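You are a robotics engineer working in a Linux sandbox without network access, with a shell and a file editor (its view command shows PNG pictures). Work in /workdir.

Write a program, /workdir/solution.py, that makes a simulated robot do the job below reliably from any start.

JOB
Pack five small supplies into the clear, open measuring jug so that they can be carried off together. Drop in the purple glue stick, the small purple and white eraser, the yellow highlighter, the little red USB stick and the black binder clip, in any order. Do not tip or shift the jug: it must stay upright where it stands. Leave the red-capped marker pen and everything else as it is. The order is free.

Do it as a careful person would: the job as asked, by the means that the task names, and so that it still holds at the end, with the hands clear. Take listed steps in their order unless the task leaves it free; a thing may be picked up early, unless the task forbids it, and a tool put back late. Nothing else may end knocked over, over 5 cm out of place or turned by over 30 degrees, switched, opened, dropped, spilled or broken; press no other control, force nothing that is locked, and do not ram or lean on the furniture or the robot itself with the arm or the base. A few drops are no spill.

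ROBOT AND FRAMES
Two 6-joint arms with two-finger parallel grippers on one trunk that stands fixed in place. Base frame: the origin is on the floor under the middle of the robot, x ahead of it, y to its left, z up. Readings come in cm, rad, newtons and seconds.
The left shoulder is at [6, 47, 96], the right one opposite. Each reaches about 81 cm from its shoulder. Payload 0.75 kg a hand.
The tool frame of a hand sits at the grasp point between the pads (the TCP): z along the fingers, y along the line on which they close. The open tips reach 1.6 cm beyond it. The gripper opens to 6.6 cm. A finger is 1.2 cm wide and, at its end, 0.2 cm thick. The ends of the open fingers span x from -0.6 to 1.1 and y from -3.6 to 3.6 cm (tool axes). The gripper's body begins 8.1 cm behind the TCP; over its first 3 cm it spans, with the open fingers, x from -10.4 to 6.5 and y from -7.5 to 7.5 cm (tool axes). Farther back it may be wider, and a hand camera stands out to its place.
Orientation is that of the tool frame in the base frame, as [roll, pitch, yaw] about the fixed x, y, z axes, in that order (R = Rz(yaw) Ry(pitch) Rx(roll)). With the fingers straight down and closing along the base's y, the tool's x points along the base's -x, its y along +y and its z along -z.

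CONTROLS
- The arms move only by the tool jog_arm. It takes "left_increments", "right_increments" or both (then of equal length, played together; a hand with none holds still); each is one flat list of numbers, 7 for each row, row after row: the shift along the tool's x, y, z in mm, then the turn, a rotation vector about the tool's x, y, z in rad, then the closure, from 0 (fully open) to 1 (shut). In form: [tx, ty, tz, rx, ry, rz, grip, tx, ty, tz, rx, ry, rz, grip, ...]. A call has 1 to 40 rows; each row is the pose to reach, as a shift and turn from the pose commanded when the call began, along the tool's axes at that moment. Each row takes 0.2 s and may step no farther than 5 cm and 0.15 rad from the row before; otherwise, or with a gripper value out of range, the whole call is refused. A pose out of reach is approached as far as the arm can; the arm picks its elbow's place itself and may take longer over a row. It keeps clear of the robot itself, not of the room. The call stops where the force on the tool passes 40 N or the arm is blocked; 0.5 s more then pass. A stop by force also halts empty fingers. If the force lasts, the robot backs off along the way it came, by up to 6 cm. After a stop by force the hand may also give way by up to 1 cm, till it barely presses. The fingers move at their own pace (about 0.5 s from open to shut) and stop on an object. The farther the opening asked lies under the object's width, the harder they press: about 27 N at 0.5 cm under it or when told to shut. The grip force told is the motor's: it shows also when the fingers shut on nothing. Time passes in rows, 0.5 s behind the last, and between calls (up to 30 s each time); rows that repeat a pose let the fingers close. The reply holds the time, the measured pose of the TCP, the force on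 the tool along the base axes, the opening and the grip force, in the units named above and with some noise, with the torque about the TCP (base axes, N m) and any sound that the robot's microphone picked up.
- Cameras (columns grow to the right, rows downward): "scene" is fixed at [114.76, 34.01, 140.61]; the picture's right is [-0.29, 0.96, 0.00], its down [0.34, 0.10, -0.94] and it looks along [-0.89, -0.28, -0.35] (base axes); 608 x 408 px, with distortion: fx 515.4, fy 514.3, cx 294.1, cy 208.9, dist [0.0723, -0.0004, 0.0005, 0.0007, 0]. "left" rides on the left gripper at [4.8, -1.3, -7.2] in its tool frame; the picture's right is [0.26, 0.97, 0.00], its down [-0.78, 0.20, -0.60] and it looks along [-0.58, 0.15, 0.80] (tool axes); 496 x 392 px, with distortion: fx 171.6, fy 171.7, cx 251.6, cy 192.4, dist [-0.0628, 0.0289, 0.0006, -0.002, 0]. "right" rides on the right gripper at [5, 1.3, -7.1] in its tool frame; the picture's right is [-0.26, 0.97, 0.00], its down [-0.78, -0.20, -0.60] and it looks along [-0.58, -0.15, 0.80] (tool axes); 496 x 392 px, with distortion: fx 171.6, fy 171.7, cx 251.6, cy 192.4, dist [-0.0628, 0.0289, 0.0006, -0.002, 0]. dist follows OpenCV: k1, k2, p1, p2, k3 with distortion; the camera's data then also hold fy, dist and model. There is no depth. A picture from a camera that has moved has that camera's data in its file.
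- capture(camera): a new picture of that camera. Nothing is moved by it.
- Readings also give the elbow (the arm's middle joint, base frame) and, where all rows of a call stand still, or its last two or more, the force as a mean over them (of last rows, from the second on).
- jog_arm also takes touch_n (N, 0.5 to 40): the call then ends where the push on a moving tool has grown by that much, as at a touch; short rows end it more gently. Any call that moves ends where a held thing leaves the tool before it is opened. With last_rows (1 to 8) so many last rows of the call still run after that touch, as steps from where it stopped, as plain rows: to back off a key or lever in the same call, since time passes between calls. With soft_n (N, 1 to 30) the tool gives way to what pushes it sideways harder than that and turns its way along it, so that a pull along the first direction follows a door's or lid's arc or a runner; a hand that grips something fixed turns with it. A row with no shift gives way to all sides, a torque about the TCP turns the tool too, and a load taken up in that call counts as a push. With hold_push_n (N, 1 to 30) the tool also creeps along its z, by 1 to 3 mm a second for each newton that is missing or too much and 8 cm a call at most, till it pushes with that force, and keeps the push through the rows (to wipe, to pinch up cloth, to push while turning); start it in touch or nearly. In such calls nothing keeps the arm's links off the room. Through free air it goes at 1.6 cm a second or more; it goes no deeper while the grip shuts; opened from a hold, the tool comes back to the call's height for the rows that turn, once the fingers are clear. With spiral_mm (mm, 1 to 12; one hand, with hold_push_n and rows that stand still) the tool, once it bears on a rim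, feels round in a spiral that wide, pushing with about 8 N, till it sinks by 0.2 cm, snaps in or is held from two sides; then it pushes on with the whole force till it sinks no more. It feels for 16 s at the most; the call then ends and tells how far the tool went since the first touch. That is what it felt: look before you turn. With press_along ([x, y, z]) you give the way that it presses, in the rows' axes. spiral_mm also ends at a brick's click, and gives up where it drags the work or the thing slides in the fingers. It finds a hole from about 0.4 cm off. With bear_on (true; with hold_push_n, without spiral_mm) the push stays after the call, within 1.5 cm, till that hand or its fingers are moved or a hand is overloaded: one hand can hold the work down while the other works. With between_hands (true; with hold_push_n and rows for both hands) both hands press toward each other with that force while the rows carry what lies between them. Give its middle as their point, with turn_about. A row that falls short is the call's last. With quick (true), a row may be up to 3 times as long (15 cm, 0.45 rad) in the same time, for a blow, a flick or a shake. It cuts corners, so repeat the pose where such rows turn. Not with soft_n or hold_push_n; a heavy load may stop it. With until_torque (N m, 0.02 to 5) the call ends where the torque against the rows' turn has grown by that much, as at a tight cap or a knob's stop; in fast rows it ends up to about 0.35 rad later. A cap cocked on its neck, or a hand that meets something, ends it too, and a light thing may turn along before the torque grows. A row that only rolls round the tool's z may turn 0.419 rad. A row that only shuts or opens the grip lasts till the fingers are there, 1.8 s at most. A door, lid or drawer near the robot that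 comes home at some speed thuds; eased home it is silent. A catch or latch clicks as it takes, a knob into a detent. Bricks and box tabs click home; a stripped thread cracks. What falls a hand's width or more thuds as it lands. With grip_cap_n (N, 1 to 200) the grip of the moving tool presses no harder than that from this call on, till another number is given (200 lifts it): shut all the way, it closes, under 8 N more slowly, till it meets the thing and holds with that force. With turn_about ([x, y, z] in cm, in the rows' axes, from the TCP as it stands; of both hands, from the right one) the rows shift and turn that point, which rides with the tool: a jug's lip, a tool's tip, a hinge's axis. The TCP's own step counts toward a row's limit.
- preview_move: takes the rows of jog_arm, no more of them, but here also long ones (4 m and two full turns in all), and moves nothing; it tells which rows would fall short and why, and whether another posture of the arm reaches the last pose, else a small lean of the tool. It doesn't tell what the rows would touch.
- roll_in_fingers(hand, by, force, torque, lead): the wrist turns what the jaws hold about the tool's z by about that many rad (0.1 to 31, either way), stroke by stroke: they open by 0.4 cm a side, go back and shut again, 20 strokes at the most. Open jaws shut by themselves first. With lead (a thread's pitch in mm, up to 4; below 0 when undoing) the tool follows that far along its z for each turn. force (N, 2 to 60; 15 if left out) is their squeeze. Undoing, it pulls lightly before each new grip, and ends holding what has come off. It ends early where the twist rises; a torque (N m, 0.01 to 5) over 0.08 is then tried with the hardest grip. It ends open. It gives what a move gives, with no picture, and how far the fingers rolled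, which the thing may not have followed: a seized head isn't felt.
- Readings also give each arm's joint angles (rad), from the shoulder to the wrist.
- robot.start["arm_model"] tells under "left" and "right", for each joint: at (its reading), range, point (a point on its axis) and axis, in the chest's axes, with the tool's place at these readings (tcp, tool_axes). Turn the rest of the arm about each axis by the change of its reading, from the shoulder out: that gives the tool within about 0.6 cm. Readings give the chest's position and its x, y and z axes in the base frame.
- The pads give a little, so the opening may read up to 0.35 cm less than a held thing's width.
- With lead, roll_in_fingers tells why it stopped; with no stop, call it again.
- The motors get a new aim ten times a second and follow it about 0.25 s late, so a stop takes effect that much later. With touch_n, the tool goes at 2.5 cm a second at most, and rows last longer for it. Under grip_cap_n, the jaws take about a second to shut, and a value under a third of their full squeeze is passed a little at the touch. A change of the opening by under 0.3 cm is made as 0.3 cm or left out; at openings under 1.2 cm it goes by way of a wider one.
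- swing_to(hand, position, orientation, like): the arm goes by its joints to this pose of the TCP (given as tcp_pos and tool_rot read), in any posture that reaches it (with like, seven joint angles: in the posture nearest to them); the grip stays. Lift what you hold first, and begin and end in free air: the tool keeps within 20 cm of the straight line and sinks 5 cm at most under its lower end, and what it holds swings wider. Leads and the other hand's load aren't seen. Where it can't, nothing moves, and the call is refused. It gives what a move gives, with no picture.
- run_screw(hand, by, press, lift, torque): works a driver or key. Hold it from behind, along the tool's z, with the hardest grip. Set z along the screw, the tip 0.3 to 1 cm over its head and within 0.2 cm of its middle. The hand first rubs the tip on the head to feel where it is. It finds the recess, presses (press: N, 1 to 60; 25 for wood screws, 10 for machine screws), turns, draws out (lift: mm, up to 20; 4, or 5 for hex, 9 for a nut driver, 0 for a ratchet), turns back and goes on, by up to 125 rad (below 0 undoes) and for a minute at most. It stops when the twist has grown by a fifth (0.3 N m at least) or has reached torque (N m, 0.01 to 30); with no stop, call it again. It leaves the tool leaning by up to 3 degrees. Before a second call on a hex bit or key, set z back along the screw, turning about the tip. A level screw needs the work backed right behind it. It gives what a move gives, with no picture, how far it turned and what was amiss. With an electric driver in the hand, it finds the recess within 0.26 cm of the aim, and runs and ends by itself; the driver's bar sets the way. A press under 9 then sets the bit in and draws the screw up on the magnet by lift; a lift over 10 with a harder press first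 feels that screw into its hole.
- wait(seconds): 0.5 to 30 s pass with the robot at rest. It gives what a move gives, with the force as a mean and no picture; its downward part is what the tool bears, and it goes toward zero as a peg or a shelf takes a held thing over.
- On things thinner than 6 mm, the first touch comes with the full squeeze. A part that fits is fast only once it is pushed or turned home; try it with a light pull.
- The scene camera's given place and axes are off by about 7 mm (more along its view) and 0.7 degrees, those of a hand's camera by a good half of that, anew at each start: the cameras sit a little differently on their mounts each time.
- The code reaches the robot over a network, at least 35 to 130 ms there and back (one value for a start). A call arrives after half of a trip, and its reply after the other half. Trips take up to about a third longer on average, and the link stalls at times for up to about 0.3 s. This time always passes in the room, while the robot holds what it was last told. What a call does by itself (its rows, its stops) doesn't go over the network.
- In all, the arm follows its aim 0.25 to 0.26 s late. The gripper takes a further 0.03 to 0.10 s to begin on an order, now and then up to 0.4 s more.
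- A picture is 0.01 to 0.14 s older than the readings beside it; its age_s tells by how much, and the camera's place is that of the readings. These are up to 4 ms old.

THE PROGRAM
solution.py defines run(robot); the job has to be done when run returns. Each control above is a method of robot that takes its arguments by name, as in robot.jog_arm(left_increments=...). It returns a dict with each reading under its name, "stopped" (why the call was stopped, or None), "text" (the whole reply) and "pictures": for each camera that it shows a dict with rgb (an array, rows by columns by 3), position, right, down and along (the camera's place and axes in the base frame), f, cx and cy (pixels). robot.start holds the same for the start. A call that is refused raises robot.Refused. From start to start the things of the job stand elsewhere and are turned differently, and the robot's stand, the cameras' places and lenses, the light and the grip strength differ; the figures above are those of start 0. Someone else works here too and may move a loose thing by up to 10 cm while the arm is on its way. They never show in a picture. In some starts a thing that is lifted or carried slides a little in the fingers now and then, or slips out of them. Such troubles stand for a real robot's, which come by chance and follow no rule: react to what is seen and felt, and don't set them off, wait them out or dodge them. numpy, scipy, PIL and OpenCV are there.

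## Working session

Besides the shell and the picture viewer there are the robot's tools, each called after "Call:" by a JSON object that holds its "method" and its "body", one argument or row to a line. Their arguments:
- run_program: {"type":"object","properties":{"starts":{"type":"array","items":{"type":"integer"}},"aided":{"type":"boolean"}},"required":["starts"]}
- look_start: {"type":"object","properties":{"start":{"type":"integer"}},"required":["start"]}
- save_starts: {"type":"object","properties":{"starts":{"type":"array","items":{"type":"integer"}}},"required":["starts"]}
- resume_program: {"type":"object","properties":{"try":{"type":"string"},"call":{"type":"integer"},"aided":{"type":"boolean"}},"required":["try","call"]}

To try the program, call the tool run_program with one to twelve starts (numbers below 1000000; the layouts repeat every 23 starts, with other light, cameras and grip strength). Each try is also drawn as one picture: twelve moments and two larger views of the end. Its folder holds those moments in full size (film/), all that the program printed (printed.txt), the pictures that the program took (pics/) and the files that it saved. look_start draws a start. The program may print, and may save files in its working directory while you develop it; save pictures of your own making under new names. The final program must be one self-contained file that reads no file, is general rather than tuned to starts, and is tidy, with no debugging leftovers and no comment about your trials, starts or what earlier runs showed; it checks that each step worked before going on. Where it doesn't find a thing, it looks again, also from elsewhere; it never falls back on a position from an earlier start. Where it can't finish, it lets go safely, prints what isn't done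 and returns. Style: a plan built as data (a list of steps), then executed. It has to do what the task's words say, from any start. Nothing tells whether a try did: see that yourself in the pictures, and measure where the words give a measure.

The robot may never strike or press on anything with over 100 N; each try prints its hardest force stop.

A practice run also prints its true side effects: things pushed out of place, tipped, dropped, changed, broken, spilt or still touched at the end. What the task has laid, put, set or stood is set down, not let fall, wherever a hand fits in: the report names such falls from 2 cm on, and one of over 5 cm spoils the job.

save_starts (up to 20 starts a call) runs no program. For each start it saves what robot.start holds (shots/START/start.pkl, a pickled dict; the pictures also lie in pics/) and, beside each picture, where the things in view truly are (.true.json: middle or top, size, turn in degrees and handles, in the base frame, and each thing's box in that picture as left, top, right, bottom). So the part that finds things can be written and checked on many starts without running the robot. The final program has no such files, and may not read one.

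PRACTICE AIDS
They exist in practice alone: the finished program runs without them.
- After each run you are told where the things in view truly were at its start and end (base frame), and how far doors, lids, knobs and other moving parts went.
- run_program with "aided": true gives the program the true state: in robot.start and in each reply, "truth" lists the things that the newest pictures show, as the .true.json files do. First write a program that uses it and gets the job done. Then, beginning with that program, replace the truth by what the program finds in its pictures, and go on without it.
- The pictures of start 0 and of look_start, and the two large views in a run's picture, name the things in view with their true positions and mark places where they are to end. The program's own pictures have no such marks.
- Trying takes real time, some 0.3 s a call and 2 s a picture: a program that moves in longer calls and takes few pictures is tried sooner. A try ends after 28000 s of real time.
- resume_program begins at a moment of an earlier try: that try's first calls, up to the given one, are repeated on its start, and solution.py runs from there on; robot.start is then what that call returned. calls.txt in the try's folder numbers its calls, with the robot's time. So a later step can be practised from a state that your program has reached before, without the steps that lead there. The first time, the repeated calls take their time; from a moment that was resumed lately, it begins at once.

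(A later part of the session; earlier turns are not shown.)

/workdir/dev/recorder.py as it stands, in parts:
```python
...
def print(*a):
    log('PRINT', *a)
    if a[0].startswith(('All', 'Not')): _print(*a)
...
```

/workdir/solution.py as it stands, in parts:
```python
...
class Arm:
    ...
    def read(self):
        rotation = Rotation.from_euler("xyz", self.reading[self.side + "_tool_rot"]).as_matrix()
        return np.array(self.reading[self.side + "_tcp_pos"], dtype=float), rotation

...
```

View /workdir/pics/x.png

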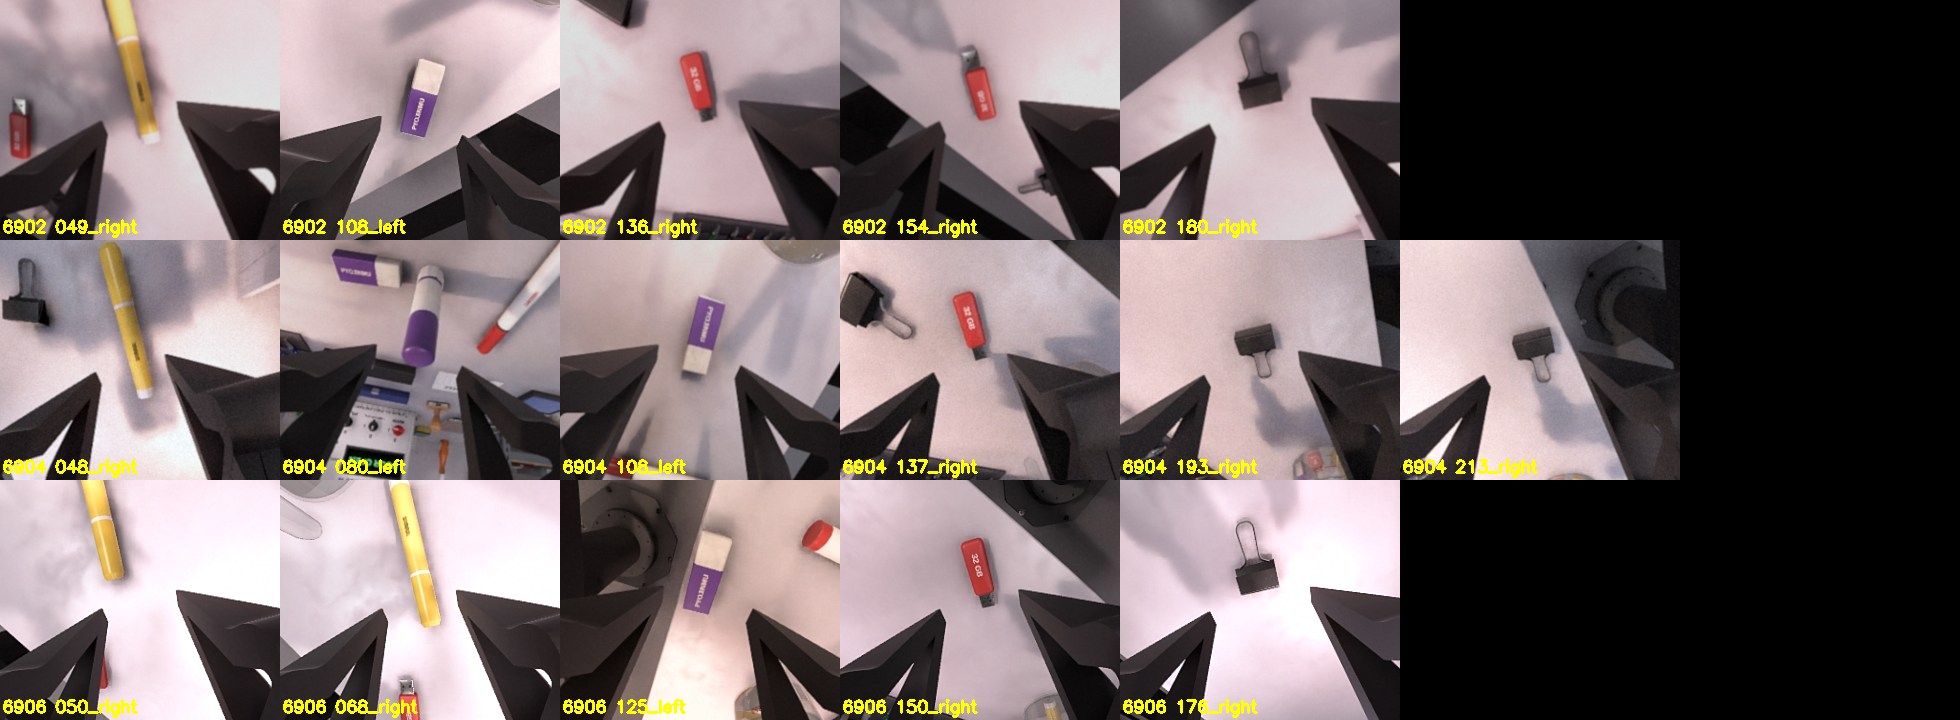

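```bash
cd /workdir/dev; cmp /workdir/solution.py /tmp/final_040.py && echo same; python sheet.py '041*'; python closeups.py '041*'; ls -la /workdir/pics/z.png /workdir/pics/y.png; cat sheet.py; cat closeups.py
```

```text
same
-rw-r--r-- 1 agent agent 3698723 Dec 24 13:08 /workdir/pics/y.png
-rw-r--r-- 1 agent agent 2818057 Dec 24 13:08 /workdir/pics/z.png
import sys,glob,cv2,numpy as np
ims=[]
for r in sorted(glob.glob('/workdir/runs/'+sys.argv[1])):
    f=cv2.imread(sorted(glob.glob(r+'/film/*'))[-1]); cv2.putText(f,r.split('_')[-1],(5,25),0,0.9,(0,255,255),2); ims.append(f)
ims+=[ims[0]*0]*(-len(ims)%3)
cv2.imwrite('/workdir/pics/z.png',np.vstack([np.hstack(ims[i:i+3]) for i in range(0,len(ims),3)]))
import sys,glob,json,cv2,numpy as np,pickle,os
# jug places by layout, from the saved starts' truth
def jug(n):
    for s in glob.glob('/workdir/shots/*'):
        if int(os.path.basename(s))%23==n%23:
            for f in glob.glob(s+'/pics/*.true.json'):
                d=json.load(open(f)); d=d if isinstance(d,list) else d.get('things',d)
                for t in d:
                    if 'jug' in json.dumps(t)[:60]: return np.array(t['middle'],float)
J={11:(51.6,-3.6,-178),12:(43.4,2,-102),13:(42.1,3.1,3),14:(39,3.5,-90),15:(41.8,3.3,-72),16:(29.6,1.4,88),17:(38.3,4.9,121),18:(38.5,-1.4,-11),19:(37.2,-5.9,-82),20:(33.6,.6,97),21:(50.4,-2.9,171),22:(42,0,-114)}
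if os.path.exists('jugs_extra.json'): J.update({int(k):v for k,v in json.load(open('jugs_extra.json')).items()})
rows=[]
for r in sorted(glob.glob('/workdir/runs/'+sys.argv[1])):
    n=int(r.split('start')[-1]); x,y,a=J[n%23]; a=np.radians(a); c=np.array([x-1.4*np.cos(a),y-1.4*np.sin(a),90])
    fs=sorted(glob.glob(r+'/pics/*.json'))[-13:]
    tiles=[]
    for side in ('left','right'):
        best=[]
        for f in fs:
            if side not in f: continue
            d=json.load(open(f)); p=c-np.array(d['position']); l=np.array([d['right'],d['down'],d['along']])@p
            u=l[:2]/l[2]*d['f']+[d['cx'],d['cy']]
            if l[2]>0 and 60<u[0]<436 and 50<u[1]<260: best.append((np.hypot(p[0],p[1])+0.02*abs(u[1]-150),f,u,7.5*d['f']/l[2]))
        best.sort(key=lambda b:b[0])
        for b in (best[:2]+[None]*2)[:2]:
            if b is None: tiles.append(np.zeros((240,240,3),np.uint8)); continue
            _,f,u,h=b; im=cv2.imread(f.replace('.json','.png')); s=120/h
            t=cv2.warpAffine(im,np.array([[s,0,120-s*u[0]],[0,s,120-s*u[1]]]),(240,240),flags=cv2.INTER_CUBIC)
            t=np.clip(t*(220/np.percentile(t,90)),0,255).astype(np.uint8); tiles.append(t)
    row=np.hstack(tiles); cv2.putText(row,str(n),(3,20),0,0.7,(255,0,0),2); rows.append(row)
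rows+=[rows[0]*0]*(len(rows)%2)
cv2.imwrite('/workdir/pics/y.png',np.vstack([np.hstack(rows[i:i+2]) for i in range(0,len(rows),2)]))
```

View /workdir/pics/z.png

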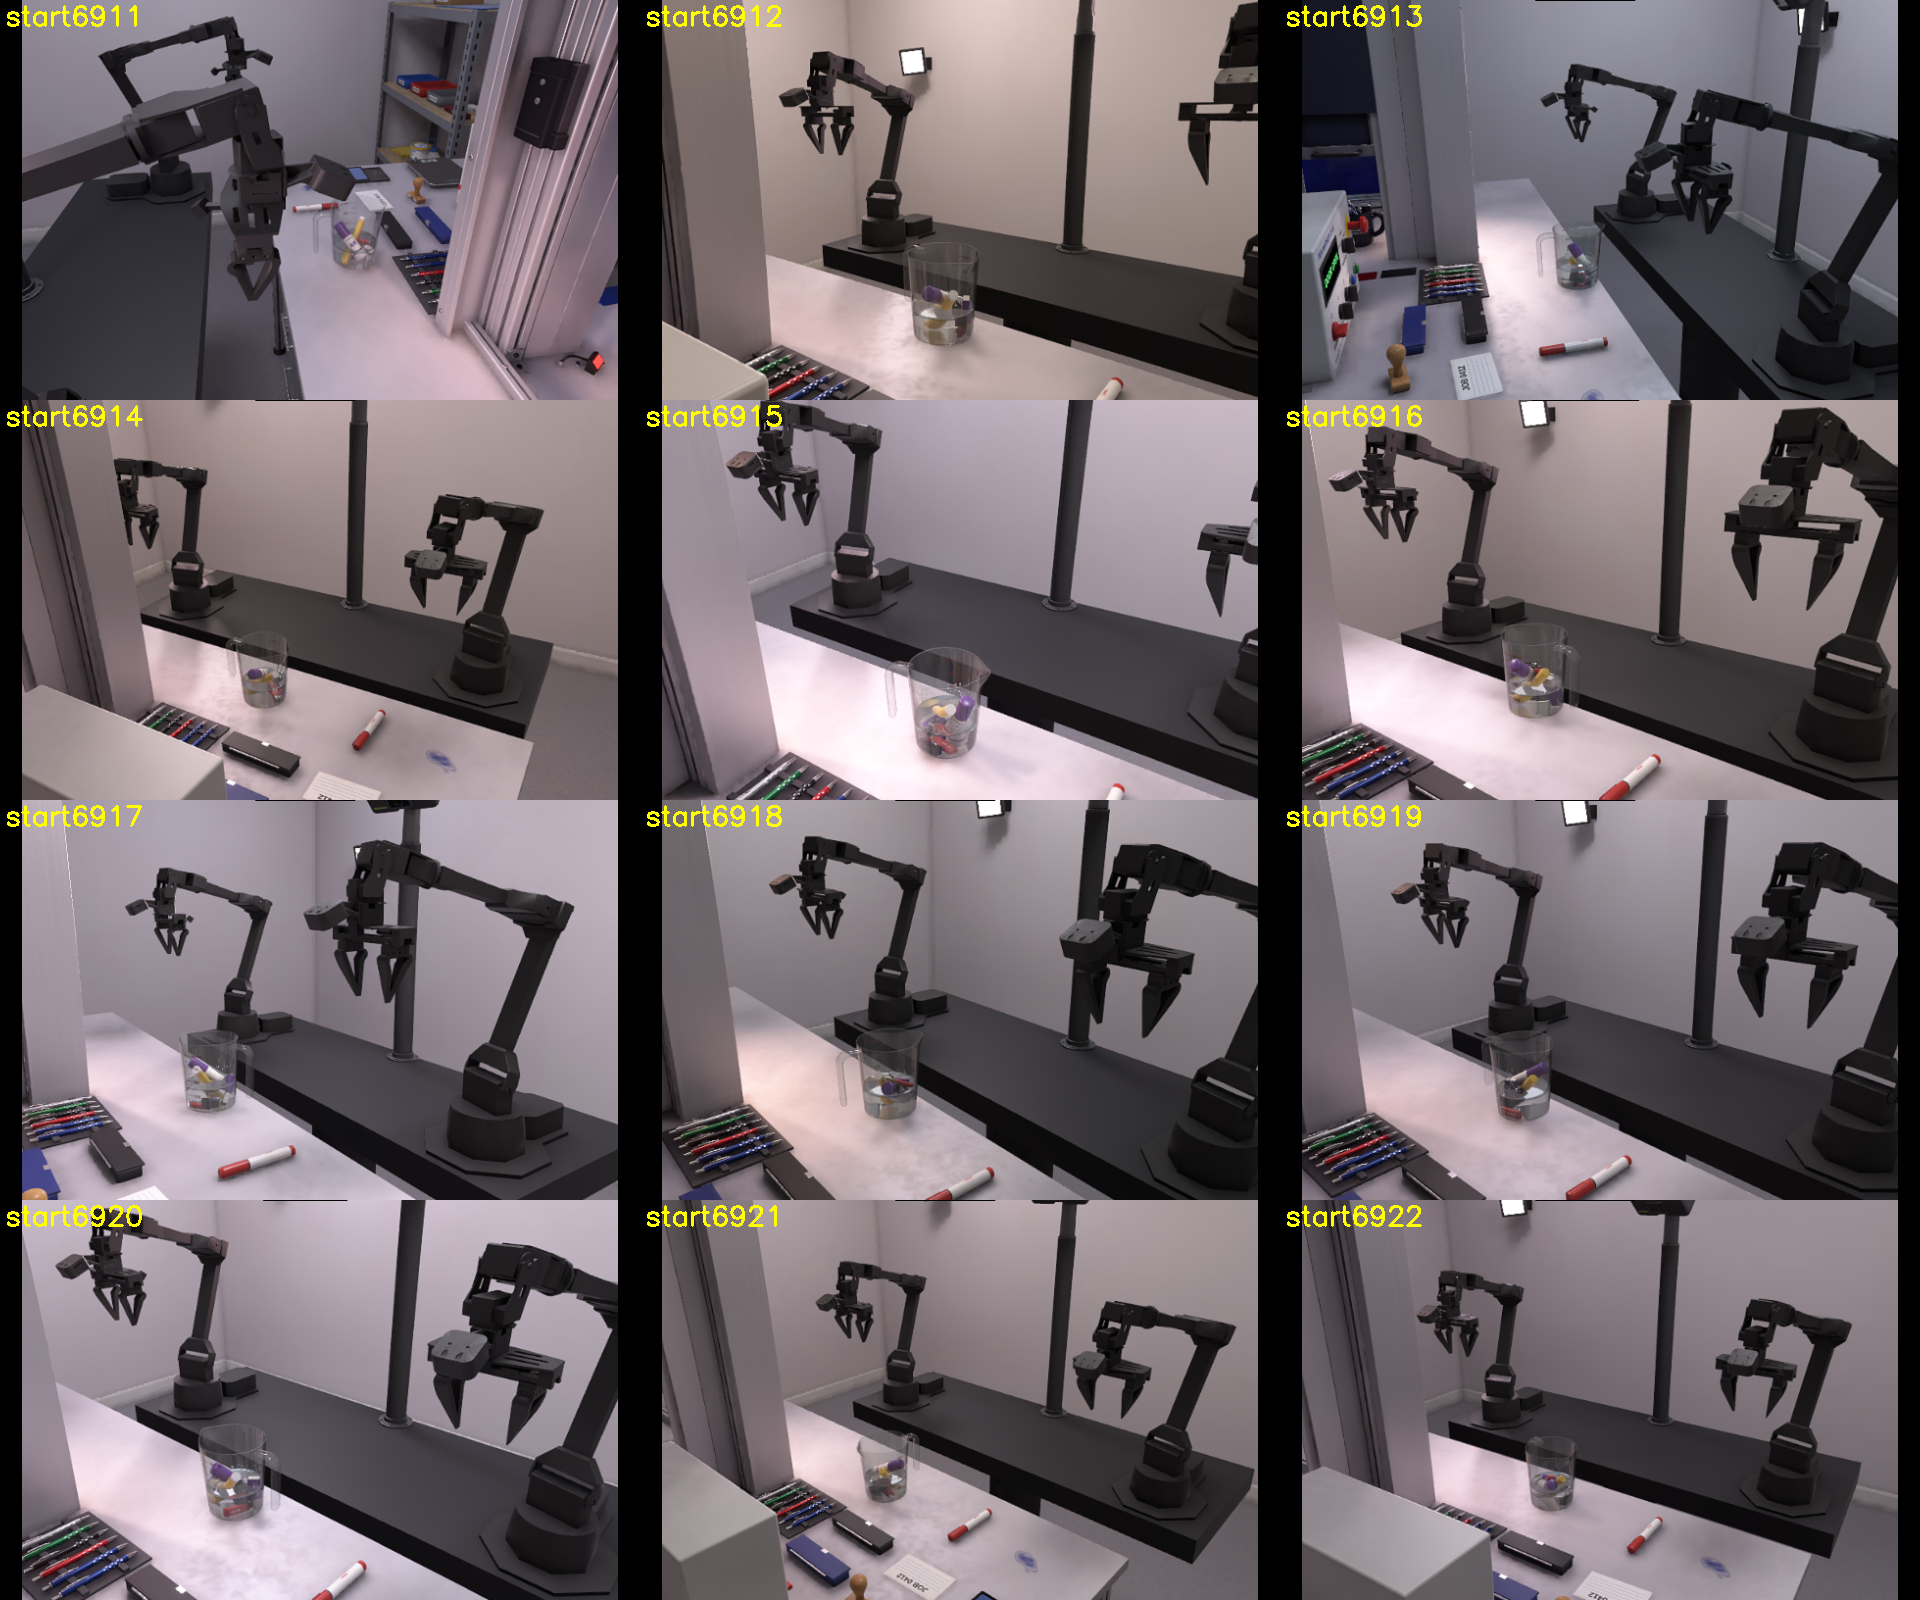

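View /workdir/pics/y.png

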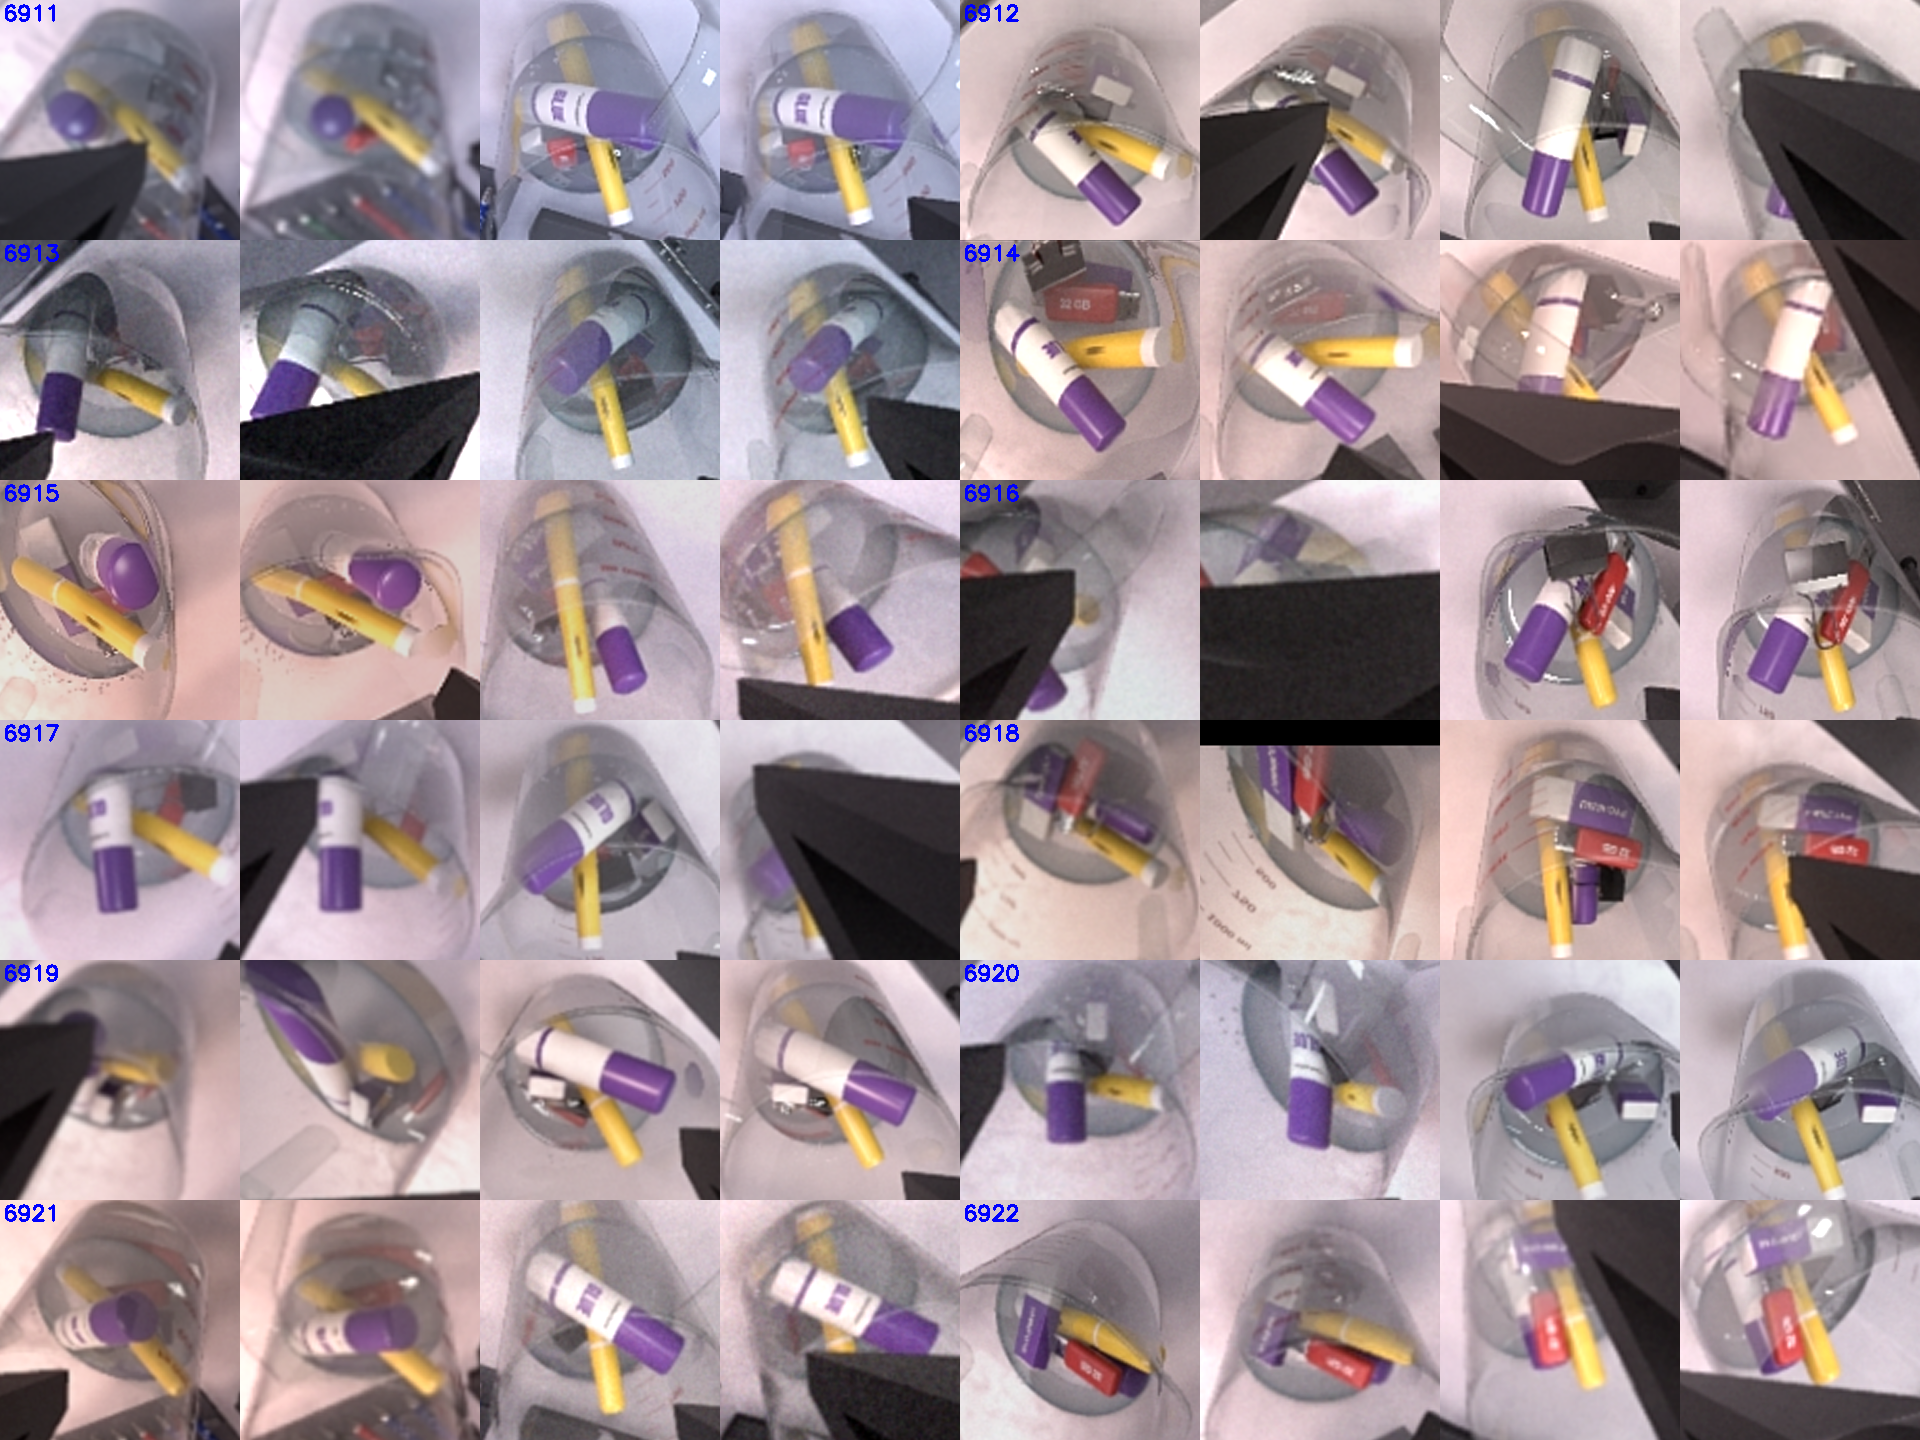

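```bash
cd /workdir; python -c "import ast;ast.parse(open('solution.py').read());print('parses')"; grep -nE "open\(|imread|imwrite|pickle|np\.load|truth|^import|^from" solution.py; for r in runs/040* runs/041*; do echo "== $r"; cat $r/printed.txt | cut -c1-160; done
```

```text
parses
7:import itertools
8:from collections import Counter, namedtuple
9:from operator import itemgetter
11:import cv2
12:import numpy as np
13:from scipy.ndimage import map_coordinates
14:from scipy.optimize import least_squares, minimize
15:from scipy.spatial.transform import Rotation
== runs/040_start6900
close_in: the highlighter is not where it was
hover: the hand has no room at the USB stick
All five supplies are in the jug.
== runs/040_start6901
All five supplies are in the jug.
== runs/040_start6902
grip: the fingers did not get the USB stick
All five supplies are in the jug.
== runs/040_start6903
All five supplies are in the jug.
== runs/040_start6904
grip: the fingers did not get the binder clip
All five supplies are in the jug.
== runs/040_start6905
All five supplies are in the jug.
== runs/040_start6906
close_in: the highlighter does not show well where it was
All five supplies are in the jug.
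== runs/040_start6907
hover: the hand has no room at the USB stick
All five supplies are in the jug.
== runs/040_start6908
All five supplies are in the jug.
== runs/040_start6909
All five supplies are in the jug.
== runs/040_start6910
All five supplies are in the jug.
== runs/041_start6911
All five supplies are in the jug.
== runs/041_start6912
grip: the fingers did not get the USB stick
All five supplies are in the jug.
== runs/041_start6913
All five supplies are in the jug.
== runs/041_start6914
hover: the hand has no room at the USB stick
carry: stopped in row 5 (right hand): the held thing left the tool; the commanded pose is now the measured one
choose_grasp: no hand can get at the binder clip
All five supplies are in the jug.
== runs/041_start6915
choose_grasp: no hand can get at the highlighter
choose_grasp: no hand can get at the highlighter
hover: the hand has no room at the highlighter
choose_grasp: no hand can get at the highlighter
hover: the hand has no room at the highlighter
All five supplies are in the jug.
== runs/041_start6916
close_in: the highlighter does not show well where it was
carry: stopped in row 5 (right hand): the held thing left the tool; the commanded pose is now the measured one
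All five supplies are in the jug.
== runs/041_start6917
grip: the fingers did not get the USB stick
All five supplies are in the jug.
== runs/041_start6918
grip: the fingers did not get the eraser
All five supplies are in the jug.
== runs/041_start6919
All five supplies are in the jug.
== runs/041_start6920
All five supplies are in the jug.
== runs/041_start6921
close_in: the highlighter is not where it was
All five supplies are in the jug.
== runs/041_start6922
All five supplies are in the jug.
```

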